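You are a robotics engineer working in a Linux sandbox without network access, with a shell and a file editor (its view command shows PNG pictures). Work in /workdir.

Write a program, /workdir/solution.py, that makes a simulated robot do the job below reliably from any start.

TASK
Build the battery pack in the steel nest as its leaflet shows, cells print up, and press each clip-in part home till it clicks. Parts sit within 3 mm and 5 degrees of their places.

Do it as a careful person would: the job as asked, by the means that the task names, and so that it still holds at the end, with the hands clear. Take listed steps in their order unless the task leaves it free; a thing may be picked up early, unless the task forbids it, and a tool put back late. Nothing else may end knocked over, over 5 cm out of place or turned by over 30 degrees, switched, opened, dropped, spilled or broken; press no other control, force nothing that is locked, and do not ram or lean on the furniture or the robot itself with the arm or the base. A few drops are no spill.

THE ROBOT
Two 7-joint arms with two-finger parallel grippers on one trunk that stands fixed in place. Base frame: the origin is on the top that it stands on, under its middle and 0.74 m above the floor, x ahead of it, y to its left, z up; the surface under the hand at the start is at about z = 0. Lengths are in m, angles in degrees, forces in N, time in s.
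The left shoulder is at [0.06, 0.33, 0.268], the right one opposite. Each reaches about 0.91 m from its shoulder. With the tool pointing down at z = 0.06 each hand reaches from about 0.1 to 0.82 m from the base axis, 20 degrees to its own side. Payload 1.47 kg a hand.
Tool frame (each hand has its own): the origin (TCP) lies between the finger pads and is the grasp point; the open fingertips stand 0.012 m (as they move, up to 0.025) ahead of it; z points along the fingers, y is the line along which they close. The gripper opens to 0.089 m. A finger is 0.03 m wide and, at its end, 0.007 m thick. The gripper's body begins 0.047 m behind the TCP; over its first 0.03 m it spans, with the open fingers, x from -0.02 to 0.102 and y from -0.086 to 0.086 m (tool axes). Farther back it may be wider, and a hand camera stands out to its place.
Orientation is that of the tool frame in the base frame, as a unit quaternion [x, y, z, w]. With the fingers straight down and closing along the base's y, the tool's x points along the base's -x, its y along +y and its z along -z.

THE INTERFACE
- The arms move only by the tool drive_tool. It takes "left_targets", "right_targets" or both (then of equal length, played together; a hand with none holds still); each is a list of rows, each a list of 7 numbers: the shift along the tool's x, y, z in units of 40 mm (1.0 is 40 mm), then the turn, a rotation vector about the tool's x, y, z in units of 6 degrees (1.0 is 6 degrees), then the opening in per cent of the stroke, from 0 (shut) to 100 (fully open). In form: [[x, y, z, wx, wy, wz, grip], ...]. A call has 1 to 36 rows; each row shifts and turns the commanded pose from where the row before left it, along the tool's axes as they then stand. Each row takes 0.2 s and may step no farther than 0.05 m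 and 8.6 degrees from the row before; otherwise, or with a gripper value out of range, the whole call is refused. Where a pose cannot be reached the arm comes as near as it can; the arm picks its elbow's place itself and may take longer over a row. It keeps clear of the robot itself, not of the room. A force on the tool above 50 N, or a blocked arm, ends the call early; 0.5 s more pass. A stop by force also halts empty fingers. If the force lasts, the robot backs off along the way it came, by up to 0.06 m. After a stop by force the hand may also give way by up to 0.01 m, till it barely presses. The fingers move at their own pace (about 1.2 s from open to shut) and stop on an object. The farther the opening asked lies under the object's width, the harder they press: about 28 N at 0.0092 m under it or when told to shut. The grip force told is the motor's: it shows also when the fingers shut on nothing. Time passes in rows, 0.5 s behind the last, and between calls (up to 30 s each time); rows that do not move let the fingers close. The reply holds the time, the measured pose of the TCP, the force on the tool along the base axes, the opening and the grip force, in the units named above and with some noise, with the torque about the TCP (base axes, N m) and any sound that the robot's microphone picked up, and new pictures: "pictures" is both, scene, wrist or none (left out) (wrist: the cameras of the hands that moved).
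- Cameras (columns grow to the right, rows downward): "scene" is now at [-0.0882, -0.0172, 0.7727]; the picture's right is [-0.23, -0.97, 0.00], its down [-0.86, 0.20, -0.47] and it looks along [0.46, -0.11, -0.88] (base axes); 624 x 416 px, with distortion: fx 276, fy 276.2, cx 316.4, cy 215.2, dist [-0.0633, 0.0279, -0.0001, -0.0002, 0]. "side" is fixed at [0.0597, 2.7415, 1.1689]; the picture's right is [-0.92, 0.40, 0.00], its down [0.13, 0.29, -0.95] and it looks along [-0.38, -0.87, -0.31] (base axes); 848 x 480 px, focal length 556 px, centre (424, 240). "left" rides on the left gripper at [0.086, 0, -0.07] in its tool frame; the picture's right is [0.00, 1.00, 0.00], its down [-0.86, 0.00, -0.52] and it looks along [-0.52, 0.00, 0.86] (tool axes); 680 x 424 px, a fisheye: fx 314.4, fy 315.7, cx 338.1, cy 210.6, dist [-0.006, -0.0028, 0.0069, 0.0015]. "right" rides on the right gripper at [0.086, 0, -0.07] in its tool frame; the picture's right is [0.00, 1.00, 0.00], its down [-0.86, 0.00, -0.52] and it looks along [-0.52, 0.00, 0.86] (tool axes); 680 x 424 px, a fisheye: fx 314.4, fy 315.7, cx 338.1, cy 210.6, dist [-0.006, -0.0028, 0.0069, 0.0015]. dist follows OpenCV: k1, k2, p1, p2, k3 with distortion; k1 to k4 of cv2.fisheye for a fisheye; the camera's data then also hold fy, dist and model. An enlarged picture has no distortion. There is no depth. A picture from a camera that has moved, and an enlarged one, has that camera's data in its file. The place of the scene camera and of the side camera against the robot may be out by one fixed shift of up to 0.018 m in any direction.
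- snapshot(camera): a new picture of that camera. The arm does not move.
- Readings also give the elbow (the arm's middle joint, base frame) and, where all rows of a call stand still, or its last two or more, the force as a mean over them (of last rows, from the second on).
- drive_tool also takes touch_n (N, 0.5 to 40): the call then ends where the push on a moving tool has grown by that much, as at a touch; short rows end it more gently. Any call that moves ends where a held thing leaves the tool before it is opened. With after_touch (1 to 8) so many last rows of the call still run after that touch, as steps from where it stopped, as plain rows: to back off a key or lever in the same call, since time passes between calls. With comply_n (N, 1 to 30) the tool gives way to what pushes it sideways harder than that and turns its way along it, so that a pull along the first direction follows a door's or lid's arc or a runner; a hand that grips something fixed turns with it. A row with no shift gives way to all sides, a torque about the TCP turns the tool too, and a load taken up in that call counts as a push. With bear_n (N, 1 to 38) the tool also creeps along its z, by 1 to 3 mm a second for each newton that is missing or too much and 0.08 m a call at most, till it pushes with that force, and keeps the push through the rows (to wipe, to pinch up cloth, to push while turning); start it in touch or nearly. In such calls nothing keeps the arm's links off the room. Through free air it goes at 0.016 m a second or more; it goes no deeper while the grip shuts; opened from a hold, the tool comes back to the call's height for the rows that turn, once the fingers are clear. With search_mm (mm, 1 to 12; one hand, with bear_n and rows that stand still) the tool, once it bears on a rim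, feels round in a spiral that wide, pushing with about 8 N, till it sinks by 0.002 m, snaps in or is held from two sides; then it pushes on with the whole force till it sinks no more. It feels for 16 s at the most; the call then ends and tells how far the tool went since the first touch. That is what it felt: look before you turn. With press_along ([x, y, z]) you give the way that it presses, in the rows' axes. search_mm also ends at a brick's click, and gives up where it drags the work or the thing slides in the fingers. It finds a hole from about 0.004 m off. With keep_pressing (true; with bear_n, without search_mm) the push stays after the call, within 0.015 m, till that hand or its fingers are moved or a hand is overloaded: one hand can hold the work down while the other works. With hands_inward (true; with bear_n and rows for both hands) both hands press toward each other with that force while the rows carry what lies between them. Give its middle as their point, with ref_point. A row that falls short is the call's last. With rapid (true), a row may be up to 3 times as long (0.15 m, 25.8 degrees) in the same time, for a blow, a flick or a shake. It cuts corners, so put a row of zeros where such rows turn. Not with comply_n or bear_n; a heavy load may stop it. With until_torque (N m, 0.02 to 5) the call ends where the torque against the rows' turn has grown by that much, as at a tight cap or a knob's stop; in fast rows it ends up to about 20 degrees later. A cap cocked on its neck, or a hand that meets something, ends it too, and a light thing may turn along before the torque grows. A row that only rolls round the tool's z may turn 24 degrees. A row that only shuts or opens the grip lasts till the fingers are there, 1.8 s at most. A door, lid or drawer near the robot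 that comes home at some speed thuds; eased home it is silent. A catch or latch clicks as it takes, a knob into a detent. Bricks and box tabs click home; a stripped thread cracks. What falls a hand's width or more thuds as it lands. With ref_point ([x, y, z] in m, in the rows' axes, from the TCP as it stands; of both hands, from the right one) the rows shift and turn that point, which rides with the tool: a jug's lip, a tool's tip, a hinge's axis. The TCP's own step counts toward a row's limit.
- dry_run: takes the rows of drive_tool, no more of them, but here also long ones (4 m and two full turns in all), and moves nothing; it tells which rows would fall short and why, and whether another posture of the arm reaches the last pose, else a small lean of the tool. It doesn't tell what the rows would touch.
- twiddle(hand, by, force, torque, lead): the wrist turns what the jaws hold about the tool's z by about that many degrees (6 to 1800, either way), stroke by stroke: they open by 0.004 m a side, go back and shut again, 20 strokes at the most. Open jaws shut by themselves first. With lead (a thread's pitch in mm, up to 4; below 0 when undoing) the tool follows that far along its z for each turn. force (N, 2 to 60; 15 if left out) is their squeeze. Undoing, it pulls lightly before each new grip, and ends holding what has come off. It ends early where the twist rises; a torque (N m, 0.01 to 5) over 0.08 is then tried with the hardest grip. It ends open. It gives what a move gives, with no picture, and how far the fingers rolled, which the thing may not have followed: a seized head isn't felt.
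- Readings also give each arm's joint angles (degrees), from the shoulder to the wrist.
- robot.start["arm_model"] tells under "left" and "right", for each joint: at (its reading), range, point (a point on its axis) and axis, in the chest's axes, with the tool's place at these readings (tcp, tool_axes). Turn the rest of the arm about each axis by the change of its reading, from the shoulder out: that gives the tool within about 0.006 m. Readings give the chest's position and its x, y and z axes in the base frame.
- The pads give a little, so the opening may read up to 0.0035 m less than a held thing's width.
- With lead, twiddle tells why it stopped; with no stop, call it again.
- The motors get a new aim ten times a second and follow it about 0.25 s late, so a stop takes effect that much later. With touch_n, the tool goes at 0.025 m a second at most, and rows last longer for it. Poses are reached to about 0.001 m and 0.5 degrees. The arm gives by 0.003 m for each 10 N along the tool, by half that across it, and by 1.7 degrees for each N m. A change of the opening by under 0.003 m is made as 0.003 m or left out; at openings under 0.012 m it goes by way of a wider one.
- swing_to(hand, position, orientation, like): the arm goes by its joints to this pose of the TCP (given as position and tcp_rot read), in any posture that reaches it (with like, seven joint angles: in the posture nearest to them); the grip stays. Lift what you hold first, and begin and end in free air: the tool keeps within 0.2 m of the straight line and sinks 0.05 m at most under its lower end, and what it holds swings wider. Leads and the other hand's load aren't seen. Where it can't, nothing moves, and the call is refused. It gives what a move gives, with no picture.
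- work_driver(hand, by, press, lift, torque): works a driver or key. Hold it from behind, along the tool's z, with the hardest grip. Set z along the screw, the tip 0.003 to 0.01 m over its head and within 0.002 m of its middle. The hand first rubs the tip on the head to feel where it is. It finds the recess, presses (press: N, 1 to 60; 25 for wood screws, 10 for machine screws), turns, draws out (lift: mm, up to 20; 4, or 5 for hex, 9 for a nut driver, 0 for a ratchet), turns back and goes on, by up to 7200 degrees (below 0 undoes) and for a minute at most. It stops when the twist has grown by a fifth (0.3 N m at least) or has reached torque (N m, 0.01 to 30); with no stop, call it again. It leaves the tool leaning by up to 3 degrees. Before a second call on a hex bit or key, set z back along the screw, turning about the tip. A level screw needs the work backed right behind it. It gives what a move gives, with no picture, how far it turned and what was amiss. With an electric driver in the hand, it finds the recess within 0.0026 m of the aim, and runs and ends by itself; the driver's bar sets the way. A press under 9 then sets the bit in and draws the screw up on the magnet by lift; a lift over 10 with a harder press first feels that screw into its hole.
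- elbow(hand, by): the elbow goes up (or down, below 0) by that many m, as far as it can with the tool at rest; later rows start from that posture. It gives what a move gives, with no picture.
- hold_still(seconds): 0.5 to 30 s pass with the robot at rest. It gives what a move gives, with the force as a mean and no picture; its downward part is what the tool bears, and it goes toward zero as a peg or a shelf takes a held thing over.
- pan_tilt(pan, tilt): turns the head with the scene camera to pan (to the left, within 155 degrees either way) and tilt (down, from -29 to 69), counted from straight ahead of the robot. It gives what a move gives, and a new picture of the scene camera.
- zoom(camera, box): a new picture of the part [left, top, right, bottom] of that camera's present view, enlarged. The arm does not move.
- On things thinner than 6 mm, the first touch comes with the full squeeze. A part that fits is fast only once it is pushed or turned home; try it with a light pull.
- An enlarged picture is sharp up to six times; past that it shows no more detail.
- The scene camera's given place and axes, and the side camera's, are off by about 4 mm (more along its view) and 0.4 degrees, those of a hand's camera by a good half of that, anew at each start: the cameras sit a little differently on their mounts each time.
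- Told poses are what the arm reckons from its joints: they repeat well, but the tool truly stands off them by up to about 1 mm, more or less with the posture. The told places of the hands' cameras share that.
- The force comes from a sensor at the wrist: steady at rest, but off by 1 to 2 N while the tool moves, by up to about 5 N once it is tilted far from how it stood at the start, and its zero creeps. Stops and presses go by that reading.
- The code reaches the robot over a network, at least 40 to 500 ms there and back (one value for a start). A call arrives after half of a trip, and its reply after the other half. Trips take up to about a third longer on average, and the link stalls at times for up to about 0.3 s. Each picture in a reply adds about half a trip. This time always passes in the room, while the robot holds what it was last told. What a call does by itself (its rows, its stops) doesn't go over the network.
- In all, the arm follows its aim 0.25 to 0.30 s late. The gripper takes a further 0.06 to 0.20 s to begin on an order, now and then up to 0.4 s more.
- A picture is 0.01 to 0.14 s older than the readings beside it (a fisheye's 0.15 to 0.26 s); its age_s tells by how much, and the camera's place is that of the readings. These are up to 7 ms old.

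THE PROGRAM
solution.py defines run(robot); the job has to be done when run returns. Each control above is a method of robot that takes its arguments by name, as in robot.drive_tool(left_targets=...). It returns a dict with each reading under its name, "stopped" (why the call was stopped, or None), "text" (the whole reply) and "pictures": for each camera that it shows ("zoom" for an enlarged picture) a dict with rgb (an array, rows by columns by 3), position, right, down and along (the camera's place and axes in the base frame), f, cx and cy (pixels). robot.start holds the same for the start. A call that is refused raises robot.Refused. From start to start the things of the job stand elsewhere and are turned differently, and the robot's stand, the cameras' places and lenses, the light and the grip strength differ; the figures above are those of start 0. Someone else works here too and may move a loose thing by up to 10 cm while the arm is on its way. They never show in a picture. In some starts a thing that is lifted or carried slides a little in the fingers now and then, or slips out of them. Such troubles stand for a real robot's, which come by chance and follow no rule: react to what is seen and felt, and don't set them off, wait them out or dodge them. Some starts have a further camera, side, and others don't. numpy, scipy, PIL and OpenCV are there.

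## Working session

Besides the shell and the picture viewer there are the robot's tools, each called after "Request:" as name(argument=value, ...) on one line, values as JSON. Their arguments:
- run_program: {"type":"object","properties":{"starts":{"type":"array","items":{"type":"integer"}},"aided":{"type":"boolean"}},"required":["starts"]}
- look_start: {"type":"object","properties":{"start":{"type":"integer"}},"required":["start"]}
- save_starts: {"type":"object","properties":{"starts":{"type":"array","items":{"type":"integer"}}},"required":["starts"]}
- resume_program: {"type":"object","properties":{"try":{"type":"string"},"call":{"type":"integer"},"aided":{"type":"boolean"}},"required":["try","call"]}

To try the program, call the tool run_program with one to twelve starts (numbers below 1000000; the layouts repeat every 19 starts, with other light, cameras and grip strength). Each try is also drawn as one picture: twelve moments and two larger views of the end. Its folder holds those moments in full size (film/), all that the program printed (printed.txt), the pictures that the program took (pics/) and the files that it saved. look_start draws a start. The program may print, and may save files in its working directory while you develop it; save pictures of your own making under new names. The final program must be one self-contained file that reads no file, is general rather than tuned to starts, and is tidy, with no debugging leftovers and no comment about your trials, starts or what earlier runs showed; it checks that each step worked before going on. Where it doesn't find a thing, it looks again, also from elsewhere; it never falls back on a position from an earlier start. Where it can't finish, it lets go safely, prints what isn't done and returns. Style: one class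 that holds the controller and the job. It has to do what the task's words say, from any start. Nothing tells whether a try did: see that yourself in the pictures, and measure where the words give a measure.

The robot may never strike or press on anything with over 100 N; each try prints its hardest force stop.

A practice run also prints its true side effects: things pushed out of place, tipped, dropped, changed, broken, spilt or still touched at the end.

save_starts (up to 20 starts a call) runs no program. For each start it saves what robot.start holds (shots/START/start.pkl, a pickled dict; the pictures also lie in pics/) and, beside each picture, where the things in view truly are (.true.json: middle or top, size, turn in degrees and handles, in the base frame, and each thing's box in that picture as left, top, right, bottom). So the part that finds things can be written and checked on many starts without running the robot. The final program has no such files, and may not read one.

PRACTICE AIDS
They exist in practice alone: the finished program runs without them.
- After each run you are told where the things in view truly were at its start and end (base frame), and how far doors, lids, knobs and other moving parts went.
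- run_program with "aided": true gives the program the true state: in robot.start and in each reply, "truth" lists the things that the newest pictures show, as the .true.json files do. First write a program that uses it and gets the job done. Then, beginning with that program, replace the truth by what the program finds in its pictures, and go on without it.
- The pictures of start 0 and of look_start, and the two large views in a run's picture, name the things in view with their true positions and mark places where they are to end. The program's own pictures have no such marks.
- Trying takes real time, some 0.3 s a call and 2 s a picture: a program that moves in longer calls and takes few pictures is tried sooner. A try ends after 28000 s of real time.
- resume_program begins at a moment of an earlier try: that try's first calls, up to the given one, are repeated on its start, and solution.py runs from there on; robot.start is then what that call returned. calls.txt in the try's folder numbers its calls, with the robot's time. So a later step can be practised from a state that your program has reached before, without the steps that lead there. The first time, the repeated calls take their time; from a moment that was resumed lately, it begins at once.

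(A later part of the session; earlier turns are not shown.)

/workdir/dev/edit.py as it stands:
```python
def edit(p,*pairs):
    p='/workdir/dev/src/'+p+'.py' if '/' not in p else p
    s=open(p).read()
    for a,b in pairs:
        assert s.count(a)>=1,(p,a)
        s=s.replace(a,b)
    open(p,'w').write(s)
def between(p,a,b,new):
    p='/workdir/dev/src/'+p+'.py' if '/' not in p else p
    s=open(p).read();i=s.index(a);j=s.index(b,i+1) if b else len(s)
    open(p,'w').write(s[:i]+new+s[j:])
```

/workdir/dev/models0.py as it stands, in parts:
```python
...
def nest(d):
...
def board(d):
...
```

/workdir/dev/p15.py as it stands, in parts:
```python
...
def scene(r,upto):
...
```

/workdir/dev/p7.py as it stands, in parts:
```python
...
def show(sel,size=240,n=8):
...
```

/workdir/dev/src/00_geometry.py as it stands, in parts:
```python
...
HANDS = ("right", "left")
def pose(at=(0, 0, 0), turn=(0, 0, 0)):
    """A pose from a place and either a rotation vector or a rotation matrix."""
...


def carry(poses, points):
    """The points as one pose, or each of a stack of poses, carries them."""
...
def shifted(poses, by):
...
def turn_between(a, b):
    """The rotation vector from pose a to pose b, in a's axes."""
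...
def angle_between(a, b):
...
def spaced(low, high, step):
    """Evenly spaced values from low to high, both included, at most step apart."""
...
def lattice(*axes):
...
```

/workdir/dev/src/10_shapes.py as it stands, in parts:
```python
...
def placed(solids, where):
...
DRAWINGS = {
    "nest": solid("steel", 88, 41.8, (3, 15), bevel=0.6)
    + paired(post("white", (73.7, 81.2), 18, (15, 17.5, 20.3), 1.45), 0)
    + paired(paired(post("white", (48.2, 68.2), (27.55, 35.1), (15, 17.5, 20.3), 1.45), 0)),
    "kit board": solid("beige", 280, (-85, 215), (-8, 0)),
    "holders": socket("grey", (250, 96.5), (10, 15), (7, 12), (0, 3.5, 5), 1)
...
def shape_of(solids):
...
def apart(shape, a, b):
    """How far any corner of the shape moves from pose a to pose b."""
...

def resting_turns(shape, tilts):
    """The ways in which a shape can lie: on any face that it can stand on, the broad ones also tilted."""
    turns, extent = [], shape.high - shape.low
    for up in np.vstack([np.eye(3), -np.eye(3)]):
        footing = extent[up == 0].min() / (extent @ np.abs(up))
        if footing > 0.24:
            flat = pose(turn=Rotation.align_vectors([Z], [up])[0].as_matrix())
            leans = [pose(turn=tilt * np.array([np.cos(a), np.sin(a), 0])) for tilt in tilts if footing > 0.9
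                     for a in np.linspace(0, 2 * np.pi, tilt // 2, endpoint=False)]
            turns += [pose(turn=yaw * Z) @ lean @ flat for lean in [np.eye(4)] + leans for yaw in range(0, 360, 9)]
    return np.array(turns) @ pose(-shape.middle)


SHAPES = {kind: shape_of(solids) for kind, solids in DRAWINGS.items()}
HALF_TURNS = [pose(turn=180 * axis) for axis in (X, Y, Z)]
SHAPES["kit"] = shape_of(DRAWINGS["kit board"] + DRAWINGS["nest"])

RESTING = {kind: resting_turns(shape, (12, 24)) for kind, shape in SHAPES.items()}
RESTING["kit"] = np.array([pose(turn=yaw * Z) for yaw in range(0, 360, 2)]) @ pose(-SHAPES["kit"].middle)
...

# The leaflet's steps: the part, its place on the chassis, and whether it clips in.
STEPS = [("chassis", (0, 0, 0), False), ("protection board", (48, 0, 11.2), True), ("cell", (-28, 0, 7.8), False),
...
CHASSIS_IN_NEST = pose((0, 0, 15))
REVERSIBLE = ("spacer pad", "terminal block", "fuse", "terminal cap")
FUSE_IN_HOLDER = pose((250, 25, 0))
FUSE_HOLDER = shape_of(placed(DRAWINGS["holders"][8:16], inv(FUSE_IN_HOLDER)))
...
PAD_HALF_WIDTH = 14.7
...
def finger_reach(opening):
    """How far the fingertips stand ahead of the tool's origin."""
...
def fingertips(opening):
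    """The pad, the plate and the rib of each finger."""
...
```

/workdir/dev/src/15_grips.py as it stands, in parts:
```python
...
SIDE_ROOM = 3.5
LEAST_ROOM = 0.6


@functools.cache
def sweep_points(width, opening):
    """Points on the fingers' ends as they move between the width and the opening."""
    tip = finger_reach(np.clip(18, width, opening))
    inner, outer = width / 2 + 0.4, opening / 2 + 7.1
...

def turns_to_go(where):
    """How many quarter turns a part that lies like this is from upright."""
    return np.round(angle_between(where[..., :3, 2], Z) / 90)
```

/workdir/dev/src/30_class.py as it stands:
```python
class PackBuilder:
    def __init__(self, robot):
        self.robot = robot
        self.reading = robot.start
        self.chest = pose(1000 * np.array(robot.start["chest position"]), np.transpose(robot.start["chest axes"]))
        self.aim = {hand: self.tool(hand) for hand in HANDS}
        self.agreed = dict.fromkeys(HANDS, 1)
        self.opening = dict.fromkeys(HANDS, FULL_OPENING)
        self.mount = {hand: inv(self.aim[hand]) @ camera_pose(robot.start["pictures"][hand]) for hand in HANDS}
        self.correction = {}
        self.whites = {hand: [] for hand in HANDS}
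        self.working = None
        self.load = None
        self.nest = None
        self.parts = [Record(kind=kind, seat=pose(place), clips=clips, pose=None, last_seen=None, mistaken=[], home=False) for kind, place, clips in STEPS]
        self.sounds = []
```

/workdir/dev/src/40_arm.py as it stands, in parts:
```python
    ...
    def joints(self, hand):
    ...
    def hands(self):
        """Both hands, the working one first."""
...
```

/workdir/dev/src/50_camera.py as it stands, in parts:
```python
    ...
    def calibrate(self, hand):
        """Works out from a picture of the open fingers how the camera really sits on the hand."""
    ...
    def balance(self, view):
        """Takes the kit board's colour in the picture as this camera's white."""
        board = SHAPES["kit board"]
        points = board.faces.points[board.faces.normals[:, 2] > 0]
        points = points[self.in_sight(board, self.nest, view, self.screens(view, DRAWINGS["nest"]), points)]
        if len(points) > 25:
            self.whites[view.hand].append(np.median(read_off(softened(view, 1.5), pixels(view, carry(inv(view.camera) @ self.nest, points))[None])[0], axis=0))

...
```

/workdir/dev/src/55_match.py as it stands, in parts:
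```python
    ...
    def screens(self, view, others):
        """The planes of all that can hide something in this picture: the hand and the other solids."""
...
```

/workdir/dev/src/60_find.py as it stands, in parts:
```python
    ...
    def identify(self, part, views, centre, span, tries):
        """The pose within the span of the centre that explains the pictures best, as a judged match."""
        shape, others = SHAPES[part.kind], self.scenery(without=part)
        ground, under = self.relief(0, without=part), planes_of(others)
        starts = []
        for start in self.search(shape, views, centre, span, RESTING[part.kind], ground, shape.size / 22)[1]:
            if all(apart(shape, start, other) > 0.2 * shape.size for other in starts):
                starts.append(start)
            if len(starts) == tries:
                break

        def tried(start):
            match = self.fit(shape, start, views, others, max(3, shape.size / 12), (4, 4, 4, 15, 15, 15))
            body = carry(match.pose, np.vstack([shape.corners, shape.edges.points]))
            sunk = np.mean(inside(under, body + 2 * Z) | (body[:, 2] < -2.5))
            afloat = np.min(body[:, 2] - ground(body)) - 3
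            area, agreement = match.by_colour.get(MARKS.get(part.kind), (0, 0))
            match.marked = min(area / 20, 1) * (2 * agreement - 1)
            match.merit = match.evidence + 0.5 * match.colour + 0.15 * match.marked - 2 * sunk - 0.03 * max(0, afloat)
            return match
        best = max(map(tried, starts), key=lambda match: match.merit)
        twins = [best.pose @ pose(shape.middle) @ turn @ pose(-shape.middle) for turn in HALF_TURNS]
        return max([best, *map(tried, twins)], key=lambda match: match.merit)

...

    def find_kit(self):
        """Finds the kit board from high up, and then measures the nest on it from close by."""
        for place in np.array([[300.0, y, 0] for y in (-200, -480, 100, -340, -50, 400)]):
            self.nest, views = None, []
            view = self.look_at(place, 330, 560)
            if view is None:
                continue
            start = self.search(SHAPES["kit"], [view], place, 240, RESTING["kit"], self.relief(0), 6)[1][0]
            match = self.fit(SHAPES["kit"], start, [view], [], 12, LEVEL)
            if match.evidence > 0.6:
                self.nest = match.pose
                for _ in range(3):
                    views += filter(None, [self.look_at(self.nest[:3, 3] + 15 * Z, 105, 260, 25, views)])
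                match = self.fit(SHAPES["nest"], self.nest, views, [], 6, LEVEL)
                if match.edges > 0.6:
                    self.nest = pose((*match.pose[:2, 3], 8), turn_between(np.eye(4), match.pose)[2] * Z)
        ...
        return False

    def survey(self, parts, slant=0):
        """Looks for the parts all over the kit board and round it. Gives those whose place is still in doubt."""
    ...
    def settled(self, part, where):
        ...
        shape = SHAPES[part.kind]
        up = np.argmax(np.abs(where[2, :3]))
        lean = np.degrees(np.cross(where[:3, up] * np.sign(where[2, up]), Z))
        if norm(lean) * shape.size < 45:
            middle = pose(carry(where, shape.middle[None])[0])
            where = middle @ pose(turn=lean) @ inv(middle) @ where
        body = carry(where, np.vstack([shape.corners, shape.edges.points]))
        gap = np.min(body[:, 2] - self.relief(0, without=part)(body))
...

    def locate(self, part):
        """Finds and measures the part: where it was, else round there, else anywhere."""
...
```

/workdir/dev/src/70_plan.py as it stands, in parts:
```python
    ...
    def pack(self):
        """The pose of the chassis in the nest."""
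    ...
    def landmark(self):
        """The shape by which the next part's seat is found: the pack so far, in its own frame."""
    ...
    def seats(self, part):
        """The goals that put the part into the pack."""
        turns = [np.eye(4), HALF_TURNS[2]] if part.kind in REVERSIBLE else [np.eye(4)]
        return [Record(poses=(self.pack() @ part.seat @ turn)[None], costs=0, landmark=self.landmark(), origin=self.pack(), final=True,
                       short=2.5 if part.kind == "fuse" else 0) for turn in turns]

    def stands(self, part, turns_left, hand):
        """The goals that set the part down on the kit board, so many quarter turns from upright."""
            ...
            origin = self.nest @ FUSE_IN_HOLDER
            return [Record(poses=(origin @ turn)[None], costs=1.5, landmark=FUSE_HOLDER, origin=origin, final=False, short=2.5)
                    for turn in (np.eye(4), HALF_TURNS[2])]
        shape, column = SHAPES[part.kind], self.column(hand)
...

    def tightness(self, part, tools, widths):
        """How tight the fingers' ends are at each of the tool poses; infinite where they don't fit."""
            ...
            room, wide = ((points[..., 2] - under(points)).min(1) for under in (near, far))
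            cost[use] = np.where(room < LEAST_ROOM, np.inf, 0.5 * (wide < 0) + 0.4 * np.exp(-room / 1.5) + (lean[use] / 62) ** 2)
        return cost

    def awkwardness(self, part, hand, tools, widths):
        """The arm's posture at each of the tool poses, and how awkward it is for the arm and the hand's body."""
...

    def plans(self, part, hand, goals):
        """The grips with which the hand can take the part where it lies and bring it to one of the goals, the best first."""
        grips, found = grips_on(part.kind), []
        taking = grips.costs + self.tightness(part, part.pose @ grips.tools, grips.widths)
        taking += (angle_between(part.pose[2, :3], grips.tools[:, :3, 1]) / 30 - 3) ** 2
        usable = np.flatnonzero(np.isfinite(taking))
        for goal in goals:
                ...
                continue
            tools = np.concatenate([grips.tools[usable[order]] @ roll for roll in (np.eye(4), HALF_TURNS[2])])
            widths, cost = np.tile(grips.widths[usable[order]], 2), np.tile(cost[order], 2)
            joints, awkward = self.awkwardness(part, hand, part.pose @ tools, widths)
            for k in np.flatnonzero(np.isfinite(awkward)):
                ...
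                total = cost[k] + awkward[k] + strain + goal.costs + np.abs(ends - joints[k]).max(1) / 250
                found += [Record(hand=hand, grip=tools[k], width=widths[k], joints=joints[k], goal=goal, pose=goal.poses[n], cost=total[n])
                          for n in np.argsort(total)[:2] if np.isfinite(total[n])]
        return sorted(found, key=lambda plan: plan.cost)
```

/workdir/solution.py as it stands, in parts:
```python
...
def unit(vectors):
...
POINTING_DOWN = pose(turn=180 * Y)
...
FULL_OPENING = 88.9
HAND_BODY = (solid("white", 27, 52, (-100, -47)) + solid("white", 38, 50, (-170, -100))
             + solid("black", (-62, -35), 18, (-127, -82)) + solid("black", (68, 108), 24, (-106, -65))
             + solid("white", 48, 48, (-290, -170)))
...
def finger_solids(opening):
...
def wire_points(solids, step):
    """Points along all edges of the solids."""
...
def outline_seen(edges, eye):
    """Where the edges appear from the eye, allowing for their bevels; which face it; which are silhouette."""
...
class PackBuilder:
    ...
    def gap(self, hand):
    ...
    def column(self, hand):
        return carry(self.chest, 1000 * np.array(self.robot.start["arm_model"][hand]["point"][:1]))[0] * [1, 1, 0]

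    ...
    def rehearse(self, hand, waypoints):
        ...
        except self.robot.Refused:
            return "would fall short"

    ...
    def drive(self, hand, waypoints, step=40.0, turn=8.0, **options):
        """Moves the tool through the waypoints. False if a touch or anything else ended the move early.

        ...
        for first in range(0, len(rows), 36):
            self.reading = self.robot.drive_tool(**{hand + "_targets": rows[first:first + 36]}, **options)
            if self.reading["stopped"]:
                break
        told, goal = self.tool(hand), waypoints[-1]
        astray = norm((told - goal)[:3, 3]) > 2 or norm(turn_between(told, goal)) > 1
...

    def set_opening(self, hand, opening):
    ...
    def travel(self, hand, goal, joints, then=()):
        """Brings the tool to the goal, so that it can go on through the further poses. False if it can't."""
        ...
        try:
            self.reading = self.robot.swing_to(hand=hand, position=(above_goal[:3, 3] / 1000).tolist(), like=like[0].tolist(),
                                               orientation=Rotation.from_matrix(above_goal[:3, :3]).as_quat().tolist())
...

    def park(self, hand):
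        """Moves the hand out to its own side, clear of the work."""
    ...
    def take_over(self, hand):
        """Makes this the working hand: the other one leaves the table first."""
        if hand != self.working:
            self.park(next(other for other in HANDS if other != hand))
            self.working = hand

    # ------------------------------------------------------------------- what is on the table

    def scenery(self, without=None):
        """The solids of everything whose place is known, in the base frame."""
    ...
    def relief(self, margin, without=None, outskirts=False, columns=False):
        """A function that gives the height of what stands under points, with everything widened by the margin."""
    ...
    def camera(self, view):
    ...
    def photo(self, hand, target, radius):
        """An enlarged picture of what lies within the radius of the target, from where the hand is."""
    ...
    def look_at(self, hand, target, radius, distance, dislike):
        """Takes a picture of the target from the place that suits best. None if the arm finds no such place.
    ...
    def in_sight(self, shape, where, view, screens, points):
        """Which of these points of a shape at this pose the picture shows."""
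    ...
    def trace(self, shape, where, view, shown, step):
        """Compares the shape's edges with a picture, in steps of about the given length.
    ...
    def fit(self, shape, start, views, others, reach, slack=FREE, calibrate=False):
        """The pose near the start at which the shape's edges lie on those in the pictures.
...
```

```bash
cd /workdir/dev; cat > e1.py <<'EOF'
from edit import *
edit('10_shapes',
('''HALF_TURNS = [pose(turn=180 * axis) for axis in (X, Y, Z)]
SHAPES["kit"] = shape_of(DRAWINGS["kit board"] + DRAWINGS["nest"])

''','''SHAPES["kit"] = shape_of(DRAWINGS["kit board"] + DRAWINGS["nest"])
'''),
('''REVERSIBLE = ("spacer pad", "terminal block", "fuse", "terminal cap")
''',''),
('''# The leaflet's steps''','''# The axes about which a half turn leaves a part as it was.
SYMMETRIES = {"spacer pad": (X, Y, Z), "terminal block": (Z,), "fuse": (Z,), "terminal cap": (Z,)}

# The leaflet's steps'''),
('''def resting_turns(''','''def twins(shape, where, axes):
    """The pose, and what a half turn about each of the axes through the shape's middle makes of it."""
    return [where] + [where @ pose(shape.middle) @ pose(turn=180 * axis) @ pose(-shape.middle) for axis in axes]


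def levelled(shape, where):
    """The pose turned about the shape's middle till it lies flat, with its lowest point as high as before."""
    up = np.argmax(np.abs(where[2, :3]))
    middle = pose(carry(where, shape.middle[None])[0])
    flat = middle @ pose(turn=Rotation.align_vectors([Z], [where[:3, up] * np.sign(where[2, up])])[0].as_matrix()) @ inv(middle) @ where
    return shifted(flat, (carry(where, shape.corners)[:, 2].min() - carry(flat, shape.corners)[:, 2].min()) * Z)


def resting_turns('''))
edit('60_find',
('''        twins = [best.pose @ pose(shape.middle) @ turn @ pose(-shape.middle) for turn in HALF_TURNS]
        return max([best, *map(tried, twins)], key=lambda match: match.merit)''',
'''        return max([best, *map(tried, twins(shape, best.pose, (X, Y, Z))[1:])], key=lambda match: match.merit)'''),
('''        up = np.argmax(np.abs(where[2, :3]))
        lean = np.degrees(np.cross(where[:3, up] * np.sign(where[2, up]), Z))
        if norm(lean) * shape.size < 45:
            middle = pose(carry(where, shape.middle[None])[0])
            where = middle @ pose(turn=lean) @ inv(middle) @ where
''','''        where = max(twins(shape, where, SYMMETRIES.get(part.kind, ())), key=lambda twin: twin[2, 2])
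        if apart(shape, where, levelled(shape, where)) < 1.2:
            where = levelled(shape, where)
'''))
between('15_grips','@functools.cache\ndef grips_on','def turns_to_go','''def grips_across(shape, handle, axis):
    """The ways to pinch a handle, given by its corners, along one of the shape's axes."""
    width = np.ptp(handle[:, axis])
    ends = [handle[np.abs(handle[:, axis] - end) < 0.3] for end in (handle[:, axis].min(), handle[:, axis].max())]
    low, high = np.max([end.min(0) for end in ends], axis=0), np.min([end.max(0) for end in ends], axis=0)
    area = np.delete(high - low, axis).prod()
    if width > 65 or area < 8:
        return
    face = (low + high) / 2 + lattice(*[(np.arange(n) + 0.5) / n - 0.5 for n in np.int32(np.clip(2 * (high - low), 1, 30))]) * (high - low)
    for pitch in range(0, 360, 5):
        turn = pose(turn=np.roll(np.eye(3), axis - 1, axis=0)) @ pose(turn=pitch * Y)
        flat, rim, whole = (carry(inv(turn), points - shape.middle) for points in (face, lattice(*zip(low, high)), shape.corners))
        ways = lattice(spaced(-24, 24, 2), rim[:, 2].min() + np.r_[1.5:5:0.5, 5:10, 10:26:2])
        bite = np.minimum(PAD_HALF_WIDTH - np.abs(flat[:, 0] - ways[:, :1]), ways[:, 1:] - flat[:, 2])
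        contact = np.clip(bite / 2.5, 0, 1) * area / len(face)
        held = contact.sum(1) + 1e-9
        lever = norm((contact @ face / held[:, None] - shape.middle)[:, :2], axis=1)
        cost = np.log(120 / np.minimum(held, 120)) + lever / 10 + (ways[:, 0] / 30) ** 2 + 0.2 * (pitch % 90 > 0)
        for k in np.flatnonzero((held > 2.5) & (ways[:, 1] - whole[:, 2].min() < 55)):
            yield pose(shape.middle) @ turn @ pose((ways[k, 0], 0, ways[k, 1] - finger_reach(width))), width, cost[k], 360 * axis + pitch


@functools.cache
def grips_on(kind):
    """The ways to take a part between the pads: the tool's poses in its frame, the widths and how poor each hold is.

    Grips of one family differ only in where they take the part, not in the tool's direction. The
    protection board is best taken by its white socket, with the fingertips just above the board.
    """
    shape = SHAPES[kind]
    rows = [row for axis in range(3) for row in grips_across(shape, shape.corners, axis)]
    if kind == "protection board":
        handle = np.concatenate([body.corners for body in shape.solids if body.colour == "white"])
        rows += [(tool, width, cost - 1, family + 1080) for tool, width, cost, family in grips_across(shape, handle, 1)
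                 if carry(tool, sweep_points(width, width))[:, 2].min() > handle[:, 2].min() + LEAST_ROOM]
    return Record(**dict(zip(("tools", "widths", "costs", "families"), map(np.array, zip(*rows)))))


''')
edit('70_plan',
('''        turns = [np.eye(4), HALF_TURNS[2]] if part.kind in REVERSIBLE else [np.eye(4)]
        return [Record(poses=(self.pack() @ part.seat @ turn)[None], costs=0, landmark=self.landmark(), origin=self.pack(), final=True,
                       short=2.5 if part.kind == "fuse" else 0) for turn in turns]''',
'''        landmark = self.landmark()
        return [Record(poses=seat[None], costs=0, landmark=landmark, origin=self.pack(), final=True, short=2.5 if part.kind == "fuse" else 0)
                for seat in twins(SHAPES[part.kind], self.pack() @ part.seat, SYMMETRIES.get(part.kind, ())) if seat[2, 2] > 0]'''),
('''            return [Record(poses=(origin @ turn)[None], costs=1.5, landmark=FUSE_HOLDER, origin=origin, final=False, short=2.5)
                    for turn in (np.eye(4), HALF_TURNS[2])]''',
'''            return [Record(poses=seat[None], costs=2.5, landmark=FUSE_HOLDER, origin=origin, final=False, short=2.5)
                    for seat in twins(SHAPES["fuse"], origin, [Z])]'''),
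('(lean[use] / 62) ** 2)','(lean[use] / 62) ** 2 + (lean[use] / 66) ** 6)'),
('for roll in (np.eye(4), HALF_TURNS[2])])','for roll in (np.eye(4), pose(turn=180 * Z))])'),
('''    def plans(self, part, hand, goals):
        """The grips with which the hand can take the part where it lies and bring it to one of the goals, the best first."""
        grips, found = grips_on(part.kind), []
        taking = grips.costs + self.tightness(part, part.pose @ grips.tools, grips.widths)
        taking += (angle_between(part.pose[2, :3], grips.tools[:, :3, 1]) / 30 - 3) ** 2
''','''    def plans(self, part, lying, hand, goals):
        """The grips with which the hand can take the part, lying like this, and bring it to one of the goals."""
        grips, found = grips_on(part.kind), []
        taking = grips.costs + self.tightness(part, lying @ grips.tools, grips.widths)
        taking += (angle_between(lying[2, :3], grips.tools[:, :3, 1]) / 30 - 3) ** 2
'''),
('self.awkwardness(part, hand, part.pose @ tools, widths)','self.awkwardness(part, hand, lying @ tools, widths)'),
('''found += [Record(hand=hand, grip=tools[k], width=widths[k], joints=joints[k], goal=goal, pose=goal.poses[n], cost=total[n])
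                          for n in np.argsort(total)[:2] if np.isfinite(total[n])]
        return sorted(found, key=lambda plan: plan.cost)
''','''total += sum(3 * np.exp(-norm(turn_between(lying @ tools[k], other)) / 25) for other in part.failed)
                if np.isfinite(total.min()):
                    found.append(Record(hand=hand, grasp=lying @ tools[k], grip=tools[k], width=widths[k], joints=joints[k],
                                        goal=goal, cost=total.min()))
        return found

    def best_plan(self, part):
        """The best way to bring the part nearer to its seat: straight there, or turned toward upright, or just into the open."""
        turns, flat = turns_to_go(part.pose), levelled(SHAPES[part.kind], part.pose)
        found = []
        for hand in HANDS:
            if all(plan.cost > 9 for plan in found):
                found += self.plans(part, part.pose, hand, self.seats(part) + self.stands(part, turns - 1, hand))
        for lying, hand in itertools.product((part.pose, flat), HANDS):
            if all(plan.cost > 11 for plan in found):
                moves = self.plans(part, lying, hand, self.stands(part, turns, hand))
                found += [Record(**{**vars(plan), "cost": plan.cost + 2}) for plan in moves]
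        return min(found, key=lambda plan: plan.cost, default=None)
'''))
edit('30_class',('mistaken=[], home=False)','mistaken=[], failed=[], home=False)'))
edit('50_camera',('self.screens(view, DRAWINGS["nest"])','self.screens(view, placed(DRAWINGS["nest"], self.nest))'))
EOF
python e1.py; cat > p13.py <<'EOF'
from p15 import *
def where_to(b,p,pl):
    j,c=b.awkwardness(p,pl.hand,pl.goal.poses@pl.grip,np.full(len(pl.goal.poses),pl.width));return pl.goal.poses[np.argmin(c+pl.goal.costs)]
for r in list(S)[int(sys.argv[1])::2]:
    b,_=scene(r,0);t=time.time()
    print(r,end=' ')
    for p in b.parts:
        print(p.kind[-4:],end=':')
        for k in range(4):
            pl=b.best_plan(p)
            if not pl: print('NONE!!',end='');break
            W=where_to(b,p,pl);U=W@pl.grip;a=angle_between(pl.grasp[:3,2],-Z);c=angle_between(U[:3,2],-Z)
            print(f"{'L' if pl.hand=='left' else ''}{'F' if pl.goal.final else 's%d'%turns_to_go(W)}"+(f"[{pl.cost:.1f} w{pl.width:.0f} {a:.0f}/{c:.0f}]" if a+c>2 or pl.cost>3 else ''),end='');p.pose=W
            if pl.goal.final: break
        p.pose=b.pack()@p.seat;p.home=True;print(end=' ')
    print(round(time.time()-t),flush=True)
EOF
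export OMP_NUM_THREADS=1; (python p13.py 0 > o0.txt 2>&1 &  python p13.py 1 > o1.txt 2>&1; wait); cat o0.txt o1.txt
```

```text
19 ssis:F oard:F cell:F  pad:F cell:F[4.5 w36 14/0] idge:s1[5.9 w23 0/0]F[7.8 w28 20/70] lock:F[4.4 w22 55/35] fuse:s1[6.0 w19 0/0]s0[9.9 w19 60/30]F[3.3 w19 10/10] over:F  cap:F 38
21 ssis:F oard:F cell:F[2.0 w36 10/10]  pad:F cell:F idge:F[6.8 w28 60/30] lock:F[4.9 w22 40/50] fuse:s1[6.2 w19 0/0]s1[5.8 w19 0/0]s1[5.8 w19 0/0]s1[5.8 w19 0/0] over:F  cap:F 26
24 ssis:F oard:F cell:F  pad:F cell:F[2.7 w36 8/0] idge:F[6.8 w28 50/40] lock:F[2.4 w22 36/40] fuse:s1[6.9 w19 0/0]s1[5.8 w19 0/0]s1[5.8 w19 0/0]s1[5.8 w19 0/0] over:F  cap:F[3.0 w28 11/35] 32
27 ssis:F[0.9 w54 5/0] oard:F cell:F[2.3 w36 15/15]  pad:F cell:F idge:s0[7.5 w28 50/40]F[1.6 w28 5/5] lock:F[5.5 w22 50/40] fuse:s1[6.2 w19 0/0]s1[5.8 w19 0/0]s1[5.8 w19 0/0]s1[5.8 w19 0/0] over:F  cap:F 29
30 ssis:F[0.5 w54 5/0] oard:F cell:F  pad:F cell:F idge:s0[7.5 w28 50/40]F[1.7 w28 5/5] lock:F fuse:NONE!! over:F  cap:F[2.4 w18 14/25] 25
33 ssis:F[0.7 w54 5/0] oard:F cell:F[2.8 w36 12/20]  pad:F cell:F idge:s0[10.4 w28 55/35]F[1.2 w28 5/5] lock:F[8.1 w22 50/40] fuse:NONE!! over:F  cap:F 19
37 ssis:F oard:F cell:F  pad:F cell:F[2.5 w36 10/10] idge:F[7.8 w28 20/70] lock:s1[8.3 w34 32/25]F[3.8 w12 30/60] fuse:s0[10.2 w19 60/30]F[3.7 w19 15/15] over:F  cap:F[1.3 w18 10/10] 28
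20 ssis:F oard:F cell:F[1.3 w36 10/10]  pad:F cell:F idge:s1[5.6 w23 0/0]s0[7.5 w28 50/40]F[1.2 w28 5/5] lock:F[3.0 w22 46/30] fuse:s1[7.9 w18 0/0]s1[5.8 w19 0/0]s1[5.8 w19 0/0]s1[5.8 w19 0/0] over:F  cap:F[3.9 w18 16/0] 44
23 ssis:F[0.4 w54 6/0] oard:F cell:F[1.4 w36 7/0]  pad:F[1.8 w36 4/0] cell:F idge:s0[8.2 w28 45/45]F[1.2 w28 5/5] lock:F fuse:s1[11.2 w18 0/0]s1[5.8 w19 0/0]s0[9.9 w19 60/30]F[3.3 w19 10/10] over:F  cap:F 27
25 ssis:F oard:F cell:F[3.3 w36 15/15]  pad:F cell:F[3.7 w36 12/0] idge:F[9.3 w28 35/55] lock:F[3.3 w22 35/40] fuse:Ls0[10.6 w19 60/30]F[4.5 w19 0/0] over:F  cap:F[2.6 w28 15/25] 29
28 ssis:F oard:F cell:F  pad:s0[5.9 w36 0/0]F cell:F idge:F[6.5 w28 60/30] lock:F[8.6 w22 30/60] fuse:s1[6.1 w19 0/0]s1[5.8 w19 0/0]s1[5.8 w19 0/0]s1[5.8 w19 0/0] over:F  cap:s1[10.2 w18 40/50]F[7.5 w18 40/50] 38
31 ssis:F oard:F cell:F[4.5 w36 21/25]  pad:F cell:F idge:F[4.5 w28 52/15] lock:F[8.6 w22 57/55] fuse:s1[8.1 w19 0/0]s1[5.8 w19 0/0]s0[9.9 w19 60/30]F[3.3 w19 10/10] over:F  cap:F[4.1 w18 18/0] 24
36 ssis:F[0.8 w54 5/0] oard:F cell:F  pad:F cell:F idge:s1[7.8 w28 10/10]F[7.4 w28 20/70] lock:F[6.6 w22 35/55] fuse:s1[6.3 w5 0/0]s0[9.0 w5 25/65]F[3.4 w19 10/10] over:F  cap:F[2.0 w28 6/30] 31
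```

```bash
cd /workdir/dev; cat > src/80_handle.py <<'EOF'
    # ------------------------------------------------------------------------- handling parts

    def feel(self, hand, goal, force=3.0, step=1.5):
        """Moves gently toward the goal till something is in the way. Gives how far short of the goal that is."""
        way, before = unit((goal - self.aim[hand])[:3, 3]), self.force(hand)
        self.drive(hand, [goal], step, touch_n=force)
        return (goal - self.tool(hand))[:3, 3] @ way + GIVE * max(0, (before - self.force(hand)) @ way)

    def close_up(self, hand, shape, where):
        return self.photo(hand, carry(where, shape.middle[None])[0], shape.size / 2 + 12)

    def holding(self, hand):
        return self.reading[hand + "_grasp_force"] > 5 and self.gap(hand) > self.opening[hand] + 0.5

    def pick(self, part, plan):
        """Takes the part as planned and lifts it. False if it isn't in the hand then."""
        hand, shape, grasp = plan.hand, SHAPES[part.kind], plan.grasp
        up = unit(Z - grasp[2, 1] * grasp[:3, 1])
        lift = up * max(30, np.ptp(carry(part.pose, shape.corners)[:, 2]) + 14)
        self.take_over(hand)
        self.set_opening(hand, plan.width + 2 * SIDE_ROOM)
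        if not self.travel(hand, shifted(grasp, lift), plan.joints, [grasp]):
            return False
        upright = np.abs(part.pose[2, :3])
        match = self.fit(shape, part.pose, [self.close_up(hand, shape, part.pose)], self.scenery(without=part), 4,
                         np.r_[3 - 2 * upright, 0.3 + 3 * upright], FIXED)
        if match.edges < 0.55 or apart(shape, match.pose, part.pose) > 6:
            return False
        grasp = match.pose @ inv(part.pose) @ grasp
        tips = carry(plan.grasp, wire_points(fingertips(self.opening[hand]), 4))
        room = np.min(tips[:, 2] - self.relief(0, without=part)(tips)) / up[2]
        self.drive(hand, [shifted(grasp, lift * 0.6)])
        clear = self.feel(hand, shifted(grasp, 4 * up)) < 1
        beyond = room + 2 if room < 3 else 0
        short = self.feel(hand, shifted(grasp, -beyond * up), 2.5, 0.6) if clear else np.inf
        if short > beyond + 2.5:
            self.drive(hand, [shifted(grasp, lift)])
            return False
        if short > 0.4:
            grasp = shifted(grasp, (short - beyond + min(room, 3)) * up)
        self.drive(hand, [grasp])
        self.set_opening(hand, max(0, plan.width - SQUEEZE))
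        if not self.holding(hand) or abs(self.gap(hand) - plan.width + 1) > 4:
            self.set_opening(hand, plan.width + 2 * SIDE_ROOM)
            self.drive(hand, [shifted(grasp, lift)], 10)
            return False
        self.load = Record(hand=hand, part=part, pose=inv(plan.grip), width=plan.width)
        self.drive(hand, [shifted(grasp, lift)], 8)
        return True

    def measure_load(self):
        """Finds how the part lies in the hand, also if it has slid or turned there. False if that doesn't show."""
        load, shape = self.load, SHAPES[self.load.part.kind]
        view = self.close_up(load.hand, shape, self.tool(load.hand) @ load.pose)
        closing = np.abs(load.pose[1, :3])

        def tried(start, play):
            return self.fit(shape, view.tool @ start, [view], [], 3, np.r_[play - (play - 0.3) * closing, 0.7 + 4 * play * closing], FIXED)
        match = tried(load.pose, 1.0)
        if match.edges < 0.72:
            pivot = pose((0, 0, finger_reach(load.width) - 5))
            starts = [pivot @ pose((x, 0, z), pitch * Y) @ inv(pivot) @ load.pose
                      for x, z, pitch in lattice((-6, 0, 6), (-6, 0, 6), (-30, -15, 0, 15, 30))]
            match = max([match] + [tried(start, 3.0) for start in starts], key=lambda m: m.evidence + 0.3 * m.colour - 0.003 * m.strain)
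        if match.edges > 0.55:
            load.pose = inv(view.tool) @ match.pose
        return match.edges > 0.55

    def load_solids(self):
        return placed(DRAWINGS[self.load.part.kind], self.load.pose) if self.load else []

    def over(self, hand, target):
        """The tool's pose straight above the target at which the fingers and their load clear all round there."""
        points = carry(target, wire_points(fingertips(self.opening[hand]) + self.load_solids(), 8))
        return shifted(target, max(10, 10 + np.max(self.relief(45)(points) - points[:, 2])) * Z)

    def sight(self, hand, target, joints, goal):
        """Goes to where the hand's camera sees the goal's landmark well on the way to the target. Gives the landmark's pose."""
        above, lens, shape = self.over(hand, target), self.robot.start["pictures"][hand], goal.landmark
        screens = finger_solids(self.gap(hand)) + HAND_BODY[:1] + self.load_solids()

        def worth(tool):
            view = Record(rgb=lens["rgb"], f=lens["f"], centre=np.array([lens["cx"], lens["cy"]]), camera=tool @ self.mount[hand], tool=tool, screens=screens)
            facing = outline_seen(shape.edges, carry(inv(goal.origin), view.camera[None, :3, 3])[0])[1]
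            shown = self.in_sight(shape, goal.origin, view, self.screens(view, []), shape.edges.points)
            return np.sqrt(np.mean(shown & facing)) - norm((tool - above)[:3, 3]) / 400
        sideways = unit(target[:3, 1] * [1, 1, 0])
        for tool in sorted((shifted(above, by * sideways + abs(by) / 3 * Z) for by in (0, -55, 55)), key=worth, reverse=True):
            if self.travel(hand, tool, joints, [above, target]):
                view = self.close_up(hand, shape, goal.origin)
                view.screens = screens
                match = self.fit(shape, goal.origin, [view], [], 5, (4, 4, 1.5, 0.15, 0.15, 1.5), FIXED)
                if match.edges > 0.5:
                    return match.pose
            if self.load and not self.holding(hand):
                break
        return None

    def insert(self, hand, target, slack):
        """Lowers the load to the target, feeling round for the way in if it lands on a rim. False if it finds none."""
        self.drive(hand, [self.over(hand, target)], 15)
        for offset in PROBES:
            aimed = shifted(target, self.nest[:3, :3] @ offset)
            self.drive(hand, [shifted(aimed, (self.aim[hand] - aimed)[2, 3] * Z)])
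            short = self.feel(hand, shifted(aimed, -1.5 * Z), 4.0, 1.2) - 1.5
            if not self.holding(hand):
                return False
            if short < slack:
                return True
            self.drive(hand, [shifted(aimed, (short + 2.5) * Z)])
        self.drive(hand, [self.over(hand, target)], 8)
        return False

    def bring(self, goal):
        """Takes the load to the goal and lets go of it there. False if it is still in the hand, or lost."""
        hand, part, width = self.load.hand, self.load.part, self.load.width
        tools = goal.poses @ inv(self.load.pose)
        joints, cost = self.awkwardness(part, hand, tools, np.full(len(tools), width))
        cost += goal.costs + np.abs(joints - self.joints(hand)).max(1) / 250
        for k in np.argsort(cost)[:min(3, np.isfinite(cost).sum())]:
            where = goal.poses[k]
            if goal.landmark:
                origin = self.sight(hand, tools[k], joints[k], goal)
                if origin is None or not self.measure_load():
                    return False
                where = origin @ inv(goal.origin) @ where
            elif not self.travel(hand, self.over(hand, tools[k]), joints[k], [tools[k]]):
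                continue
            if not self.insert(hand, where @ inv(self.load.pose), SLACK.get(part.kind, 1.5) if goal.landmark else 8):
                return False
            self.let_go()
            return True
        return False

    def let_go(self):
        """Opens the fingers and draws them up and away."""
        hand, part, width = self.load.hand, self.load.part, self.load.width
        part.pose = self.tool(hand) @ self.load.pose
        self.load = None
        self.set_opening(hand, width + 2 * SIDE_ROOM)
        here = self.aim[hand]
        self.drive(hand, [shifted(here, (self.over(hand, here) - here)[2, 3] * unit(Z - here[2, 1] * here[:3, 1]))], 8)

    def move(self, part, plan):
        """Carries the plan out; failing that, the part is set down on the kit board. True if it was let go in its seat."""
        if not self.pick(part, plan):
            part.failed.append(plan.grasp)
            return False
        hand = plan.hand
        if self.holding(hand) and self.measure_load() and self.bring(plan.goal):
            return plan.goal.final
        part.failed.append(plan.grasp)
        if self.holding(hand):
            lying = turns_to_go(part.pose)
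            for goal in self.stands(part, lying, hand):
                if self.holding(hand) and self.bring(goal):
                    return False
        part.last_seen, part.pose = carry(self.tool(hand) @ self.load.pose, SHAPES[part.kind].middle[None])[0], None
        self.load = None
        return False

    def press(self, part):
        """Presses the part home with the fingertips. True if it clicked."""
        opening, height = PRESSING.get(part.kind, (0, SHAPES[part.kind].high[2]))
        tools = np.array([self.pack() @ part.seat @ pose(height * Z, yaw * Z) @ POINTING_DOWN @ pose((x, 0, -finger_reach(opening)))
                          for yaw in range(0, 360, 90) for x in (-9, -6, 0, 6, 9)])
        points = carry(tools, wire_points(fingertips(opening), 3))
        tight = sum(weight * ((points[..., 2] - self.relief(margin, without=part)(points)).min(1) < 1) for margin, weight in ((1, 100), (3, 3)))
        goal = Record(landmark=self.landmark(), origin=self.pack())
        for hand in self.hands():
            joints, cost = self.awkwardness(part, hand, tools, np.full(len(tools), opening))
            cost += tight + norm((tools - self.pack() @ part.seat)[:, :2, 3], axis=1) / 4 + np.abs(joints - self.joints(hand)).max(1) / 250
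            for k in np.argsort(cost)[:min(2, np.sum(cost < 100))]:
                self.take_over(hand)
                self.set_opening(hand, opening)
                origin = self.sight(hand, tools[k], joints[k], goal)
                if origin is not None:
                    return self.push(hand, origin @ inv(goal.origin) @ tools[k])
        return False

    def push(self, hand, target):
        above = self.over(hand, target)
        self.drive(hand, [above], 15)
        self.sounds.clear()
        self.feel(hand, shifted(target, -2 * Z))
        for force in (15, 25, 38):
            if not self.sounds:
                self.drive(hand, [self.aim[hand]] * 8, bear_n=force)
        self.drive(hand, [above], 8)
        return bool(self.sounds)

EOF
cat > src/90_job.py <<'EOF'
    # -------------------------------------------------------------------------------- the job

    def inspect(self, part):
        """Measures the part in the nest from two sides. Gives its pose relative to its seat, or None if it isn't there."""
        shape, seat, views = SHAPES[part.kind], self.pack() @ part.seat, []
        part.pose = None
        for _ in range(2):
            views += filter(None, [self.look_at(carry(seat, shape.middle[None])[0], max(70, shape.size / 2 + 25), 230, 35, views)])
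        built = self.scenery()
        if not views:
            return None
        views = self.fit(SHAPES["nest"], self.nest, views, built[len(DRAWINGS["kit board"] + DRAWINGS["holders"] + DRAWINGS["nest"]):] + placed(DRAWINGS[part.kind], seat), 4, FIXED, MOUNT_PLAY).views
        matches = [self.fit(shape, shifted(seat, rise * Z), views, built, 2.5, (1.5, 1.5, 2, 3, 3, 3), FIXED) for rise in (0, 2, 4, 7)]
        match = max(matches, key=lambda match: match.evidence)
        if match.edges < 0.55 or match.colour < 0.45:
            part.last_seen = seat[:3, 3]
            return None
        part.pose = match.pose
        return inv(seat) @ match.pose

    def install(self, part):
        """Brings the part into its seat, presses it home if it clips in, and makes sure of that."""
        seated = False
        for _ in range(10):
            if not seated:
                if not self.locate(part):
                    return False
                plan = self.best_plan(part)
                if plan is None:
                    return False
                seated = self.move(part, plan)
                continue
            off = self.inspect(part)
            if off is not None and part.clips:
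                self.press(part)
                off = self.inspect(part)
            if off is not None and norm(off[:3, 3]) < 1.5:
                part.home = True
                return True
            seated = False
        return False

    def build(self):
        if not self.find_kit():
            print("Not done: the kit board and its nest were not found.")
            return
        self.parts[5].mistaken.append(carry(self.nest, np.array([[250, 96.5, 5]]))[0])
        for part in self.survey(self.parts):
            self.locate(part)
        for k, part in enumerate(self.parts):
            if not self.install(part):
                print("Not done:", ", ".join(left.kind for left in self.parts[k:]))
                break
        if self.working:
            self.park(self.working)


def run(robot):
    PackBuilder(robot).build()
EOF
cat > e2.py <<'EOF'
from edit import *
edit('15_grips',('LEAST_ROOM = 0.6\n','''LEAST_ROOM = 0.6
SQUEEZE = 5.0
GIVE = 0.3
PROBES = np.array([(0, 0, 0)] + [(r * np.cos(a), r * np.sin(a), 0) for r in (0.9, 1.8) for a in np.arange(4) * np.pi / 2])
SLACK = {"protection board": 3.5, "tab bridge": 2.5, "terminal block": 3.5, "fuse": 4.5, "cover": 5, "terminal cap": 5}
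PRESSING = {"protection board": (32, 1.35)}
'''))
edit('40_arm',('''            if self.reading["stopped"]:
                break
''','''            self.sounds += ["click"] * ("click" in self.reading["text"])
            if self.reading["stopped"]:
                break
'''),
('''        if hand != self.working:
            self.park(next(other for other in HANDS if other != hand))
            self.working = hand
''','''        if hand != self.working:
            self.park(next(other for other in HANDS if other != hand))
            self.working = hand
            self.set_opening(hand, FULL_OPENING)
            self.calibrate(hand)
'''))
edit('70_plan',('if all(plan.cost > 11 for plan in found):','if all(plan.cost > 14 for plan in found):'),('"cost": plan.cost + 2','"cost": plan.cost + 6'))
EOF
python e2.py
cat > harness.py <<'EOF'


# ======================= development harness =======================
import time as _time, pickle as _pickle, traceback as _tb, sys as _sys
np.set_printoptions(suppress=True, linewidth=220, precision=1)
_LOG = open("log.txt", "w")
_S = Record(depth=0, calls=0, truth={}, t0=_time.time(), fits=[], n=0, b=None)
def _log(*a):
    print("  " * _S.depth, *a, sep="", file=_LOG, flush=True)
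class _Robot:
    def __init__(self, robot):
        self._r, self.start, self.Refused = robot, robot.start, robot.Refused
    def __getattr__(self, name):
        def call(**kw):
            _S.calls += 1
            try: r = getattr(self._r, name)(**kw)
            except self.Refused as e:
                _log(f"#{_S.calls} {name} REFUSED {e}"); raise
            for t in (r.get("truth") or {}).get("things", []) if isinstance(r.get("truth"), dict) else (r.get("truth") or []):
                _S.truth.setdefault(t["name"], []).append((_S.calls, t))
            if name in ("drive_tool", "swing_to"):
                h = _S.b.working or "right"
                opts = {k: v for k, v in kw.items() if "targets" not in k and name == "drive_tool"}
                extra = [l for l in r["text"].split("\n") if any(w in l.lower() for w in ("sound", "click", "thud", "crack", "heard"))]
                if opts or r["stopped"] or extra or _VERBOSE and _S.depth > 1 and _S.b.load:
                    _log(f"#{_S.calls} {name[:5]} {opts} p{1000*np.array(r[h+'_position'])} F{np.array(r[h+'_wrist_force'])} gap{1000*r[h+'_opening']:.1f} g{r[h+'_grasp_force']:.0f} {(r['stopped'] or '')[:70]} {extra or ''}")
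            if name == "dry_run" and "fall short" in r["text"]:
                _log(f"#{_S.calls} dry: {r['text'][:160]!r}")
            return r
        return call
def _pose(T):
    b = _S.b
    if T is None: return "None"
    R = inv(b.nest) @ T if b.nest is not None else T
    return f"{R[:3,3]}r{Rotation.from_matrix(R[:3,:3]).as_rotvec(degrees=True)}"
def _short(x):
    if isinstance(x, Record):
        if hasattr(x, "kind"): return x.kind
        if hasattr(x, "edges") and hasattr(x, "pose"): return f"e{x.edges:.2f} c{x.colour:.2f} ev{x.evidence:.2f} st{x.strain:.0f} {_pose(x.pose)}" + (f" mk{x.marked:.1f}" if hasattr(x, "marked") else "")
        if hasattr(x, "grasp"): return f"{x.hand} final={x.goal.final} cost{x.cost:.1f} w{x.width:.1f} lean{angle_between(x.grasp[:3,2],-Z):.0f}/{angle_between((x.goal.poses[0]@x.grip)[:3,2],-Z):.0f} tip{carry(x.grip,np.array([[0,0,finger_reach(x.width)]]))[0]}"
        return "."
    if isinstance(x, np.ndarray) and x.shape == (4, 4): return f"{x[:3,3]}r{Rotation.from_matrix(x[:3,:3]).as_rotvec(degrees=True)}"
    if isinstance(x, (float, np.floating)): return f"{x:.2f}"
    if isinstance(x, (list, tuple)): return "[" + ",".join(_short(y) for y in x[:10]) + "]"
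    if isinstance(x, np.ndarray): return "."
    return str(x)
def _wrap(name, enter=True, args=1):
    f = getattr(PackBuilder, name)
    def g(self, *a, **k):
        head = f"{name}({','.join(_short(x) for x in a[:args])})"
        if enter: _log(f"{head} @{_S.calls} t{_time.time()-_S.t0:.0f}")
        _S.depth += enter
        try: r = f(self, *a, **k)
        finally: _S.depth -= enter
        if name in ("locate", "examine", "spot"): tail = " " + _pose(a[0].pose)
        elif name == "measure_load": tail = " " + _short(self.load.pose)
        else: tail = ""
        if name != "travel" or not r: _log(f"{'<' + name if enter else head} -> {_short(r)}{tail}")
        return r
    setattr(PackBuilder, name, g)
for _n in ("find_kit", "survey", "locate", "pick", "bring", "insert", "press", "inspect", "install", "sight", "measure_load"): _wrap(_n)
for _n in ("spot", "examine", "best_plan", "feel", "travel", "park", "push"): _wrap(_n, False)
_fit, _identify, _install = PackBuilder.fit, PackBuilder.identify, PackBuilder.install
def _overlay(b, shape, match, others, tag):
    ims = []
    for v in match.views[:3]:
        tr = b.trace(shape, match.pose, v, b.in_sight(shape, match.pose, v, b.screens(v, others), shape.edges.points), shape.size / 300)
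        im = np.ascontiguousarray((255 * (v.rgb / 255.) ** 0.8).astype(np.uint8))
        sc = 400 / im.shape[0]; im = cv2.resize(im, None, fx=sc, fy=sc, interpolation=cv2.INTER_AREA)
        if tr:
            for q, s in zip((tr.at + .5) * sc - .5, np.max(tr.strengths * np.exp(-0.5 * (tr.offsets / 1.3) ** 2), 1)):
                cv2.circle(im, (int(q[0] * 16), int(q[1] * 16)), 12, (0, 255, 255) if s > 0.25 else (255, 0, 255), -1, cv2.LINE_AA, 4)
        ims.append(im[:400])
    _S.n += 1
    if ims: cv2.imwrite(f"o{_S.n:03d}_{tag}.jpg", np.hstack(ims)[..., ::-1])
    return f"o{_S.n:03d}"
def _fit2(self, shape, start, views, others, *a, **k):
    m = _fit(self, shape, start, views, others, *a, **k)
    caller = _sys._getframe(1).f_code.co_name
    if caller == "<listcomp>": caller = _sys._getframe(2).f_code.co_name
    up = _sys._getframe(2).f_code.co_name
    if caller != "tried" or up == "measure_load" and a[1].max() < 6:
        _log(f"fit {caller} {_overlay(self, shape, m, others, caller)} {_short(m)} d{(m.pose-start)[:3,3]}")
    return m
def _identify2(self, part, views, *a):
    m = _identify(self, part, views, *a)
    if len(views) > 1: _log(f"identify {_overlay(self, SHAPES[part.kind], m, self.scenery(without=part), 'id')} {_short(m)}")
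    return m
def _install2(self, part):
    state = {k: v for k, v in vars(self).items() if k not in ("robot", "reading")}
    _pickle.dump((state, _S.calls, self.robot.start["arm_model"]), open(f"state{[p is part for p in self.parts].index(True)}.pkl", "wb"))
    return _install(self, part)
_photo = PackBuilder.photo
def _photo2(self, *a):
    v = _photo(self, *a)
    if _KEEP: _pickle.dump((_S.calls, v), open(f"v{_S.calls:04d}.pkl", "wb"))
    return v
PackBuilder.fit, PackBuilder.identify, PackBuilder.install, PackBuilder.photo = _fit2, _identify2, _install2, _photo2
def run(robot):
    b = _S.b = PackBuilder(_Robot(robot))
    try:
        if _RESUME:
            state, _S.calls, _ = _pickle.loads(bytes.fromhex(_RESUME))
            vars(b).update(state)
            for part in b.parts:
                if not part.home and not b.install(part): print("Not done", part.kind); break
            b.park(b.working)
        else:
            b.build()
    except Exception:
        _log(_tb.format_exc()); print(_tb.format_exc()[-700:])
    _pickle.dump(_S.truth, open("truth.pkl", "wb"))
    print(f"calls {_S.calls} real {_time.time()-_S.t0:.0f}s home {sum(p.home for p in b.parts)}")
EOF
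cat > mk.py <<'EOF'
"""mk.py [plain] [state.pkl] : builds solution.py"""
import sys,glob
src=''.join(open(f).read() for f in sorted(glob.glob('/workdir/dev/src/*.py')))
if 'plain' not in sys.argv:
    st=[a for a in sys.argv[1:] if a.endswith('.pkl')]
    src+=f"\n_VERBOSE={'v' in sys.argv}\n_KEEP={'keep' in sys.argv}\n_RESUME={open(st[0],'rb').read().hex() if st else ''!r}\n"+open('/workdir/dev/harness.py').read()
    if st:
        import pickle;print('resume at call',pickle.load(open(st[0],'rb'))[1])
compile(src,'solution.py','exec');open('/workdir/solution.py','w').write(src)
EOF
python mk.py keep; python -m pyflakes ../solution.py 2>&1 | head; df -h /workdir | tail -1
```

```text
python3.13: No module named pyflakes
/dev/vda        252G  3.3G   78G   4% /
```

Request:
run_program(starts=[21], aided=true)

```text
start 21: the program ran to its end; ended at 563 s after 310 calls; force stops 0; side effects: none; picture: runs/012_start21/film.png
truly, at the start (base frame, m): pack chassis middle [0.239, 0.192, 0.023], turned 119.0 degrees; pack cell middle [0.111, -0.16, 0.005], turned 85.0 degrees; spacer pad middle [0.452, -0.081, 0.01], turned 10.0 degrees; pack cell middle [0.299, -0.241, 0.013], turned -90.0 degrees; protection board middle [0.447, -0.24, 0.021], turned -90.0 degrees; tab bridge middle [0.246, -0.348, 0.013], turned -129.0 degrees; terminal block middle [0.48, -0.329, 0.014], turned -4.0 degrees; fuse middle [0.203, -0.11, 0.011], turned 167.0 degrees; pack cover middle [0.451, 0.104, 0.023], turned -90.0 degrees; terminal cap middle [0.44, -0.33, 0.014], turned -90.0 degrees; pack leaflet middle [0.646, -0.163, 0.133], turned -92.0 degrees; pack kit board middle [0.335, -0.08, 0.008], turned -90.0 degrees; new anvil middle [0.365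, 0.25, 0.019], turned -90.0 degrees; assembly nest middle [0.27, -0.08, 0.018], turned -90.0 degrees; anvil holder middle [0.365, 0.25, 0.005], turned -90.0 degrees; stop bar middle [0.293, 0.4, 0.096], turned -90.0 degrees
truly, at the end (base frame, m): pack chassis middle [0.271, -0.079, 0.038], turned -90.0 degrees; pack cell middle [0.111, -0.16, 0.005], turned 85.0 degrees; spacer pad middle [0.452, -0.081, 0.01], turned 10.0 degrees; pack cell middle [0.299, -0.241, 0.013], turned -90.0 degrees; protection board middle [0.271, -0.127, 0.04], turned -91.0 degrees; tab bridge middle [0.246, -0.348, 0.013], turned -132.0 degrees; terminal block middle [0.48, -0.329, 0.014], turned -4.0 degrees; fuse middle [0.203, -0.11, 0.011], turned 168.0 degrees; pack cover middle [0.451, 0.104, 0.023], turned -90.0 degrees; terminal cap middle [0.44, -0.33, 0.014], turned -90.0 degrees; folded work t-shirt middle [0.124, -0.829, 0.029], turned -89.0 degrees; work t-shirt middle [0.134, -0.544, 0.046], its own corners (two of the hem, then the upper outer ends) [[0.092, -0.641, 0.002], [0.11, -0.61, 0.002], [0.174, -0.641, 0.031], [0.16, -0.639, 0.004]], the middle of its top edge [0.156, -0.485, 0.079], 12% lying open; folded work t-shirt middle [0.141, -0.824, 0.009], turned -91.0 degrees; stop bar middle [0.293, 0.4, 0.096], turned -90.0 degrees; upper die shoe middle [0.287, 0.4, 0.073], turned -90.0 degrees; knurled nut middle [0.242, 0.4, 0.055], turned -90.0 degrees
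Not done: cell, spacer pad, cell, tab bridge, terminal block, fuse, cover, terminal cap
calls 310 real 696s home 2
```

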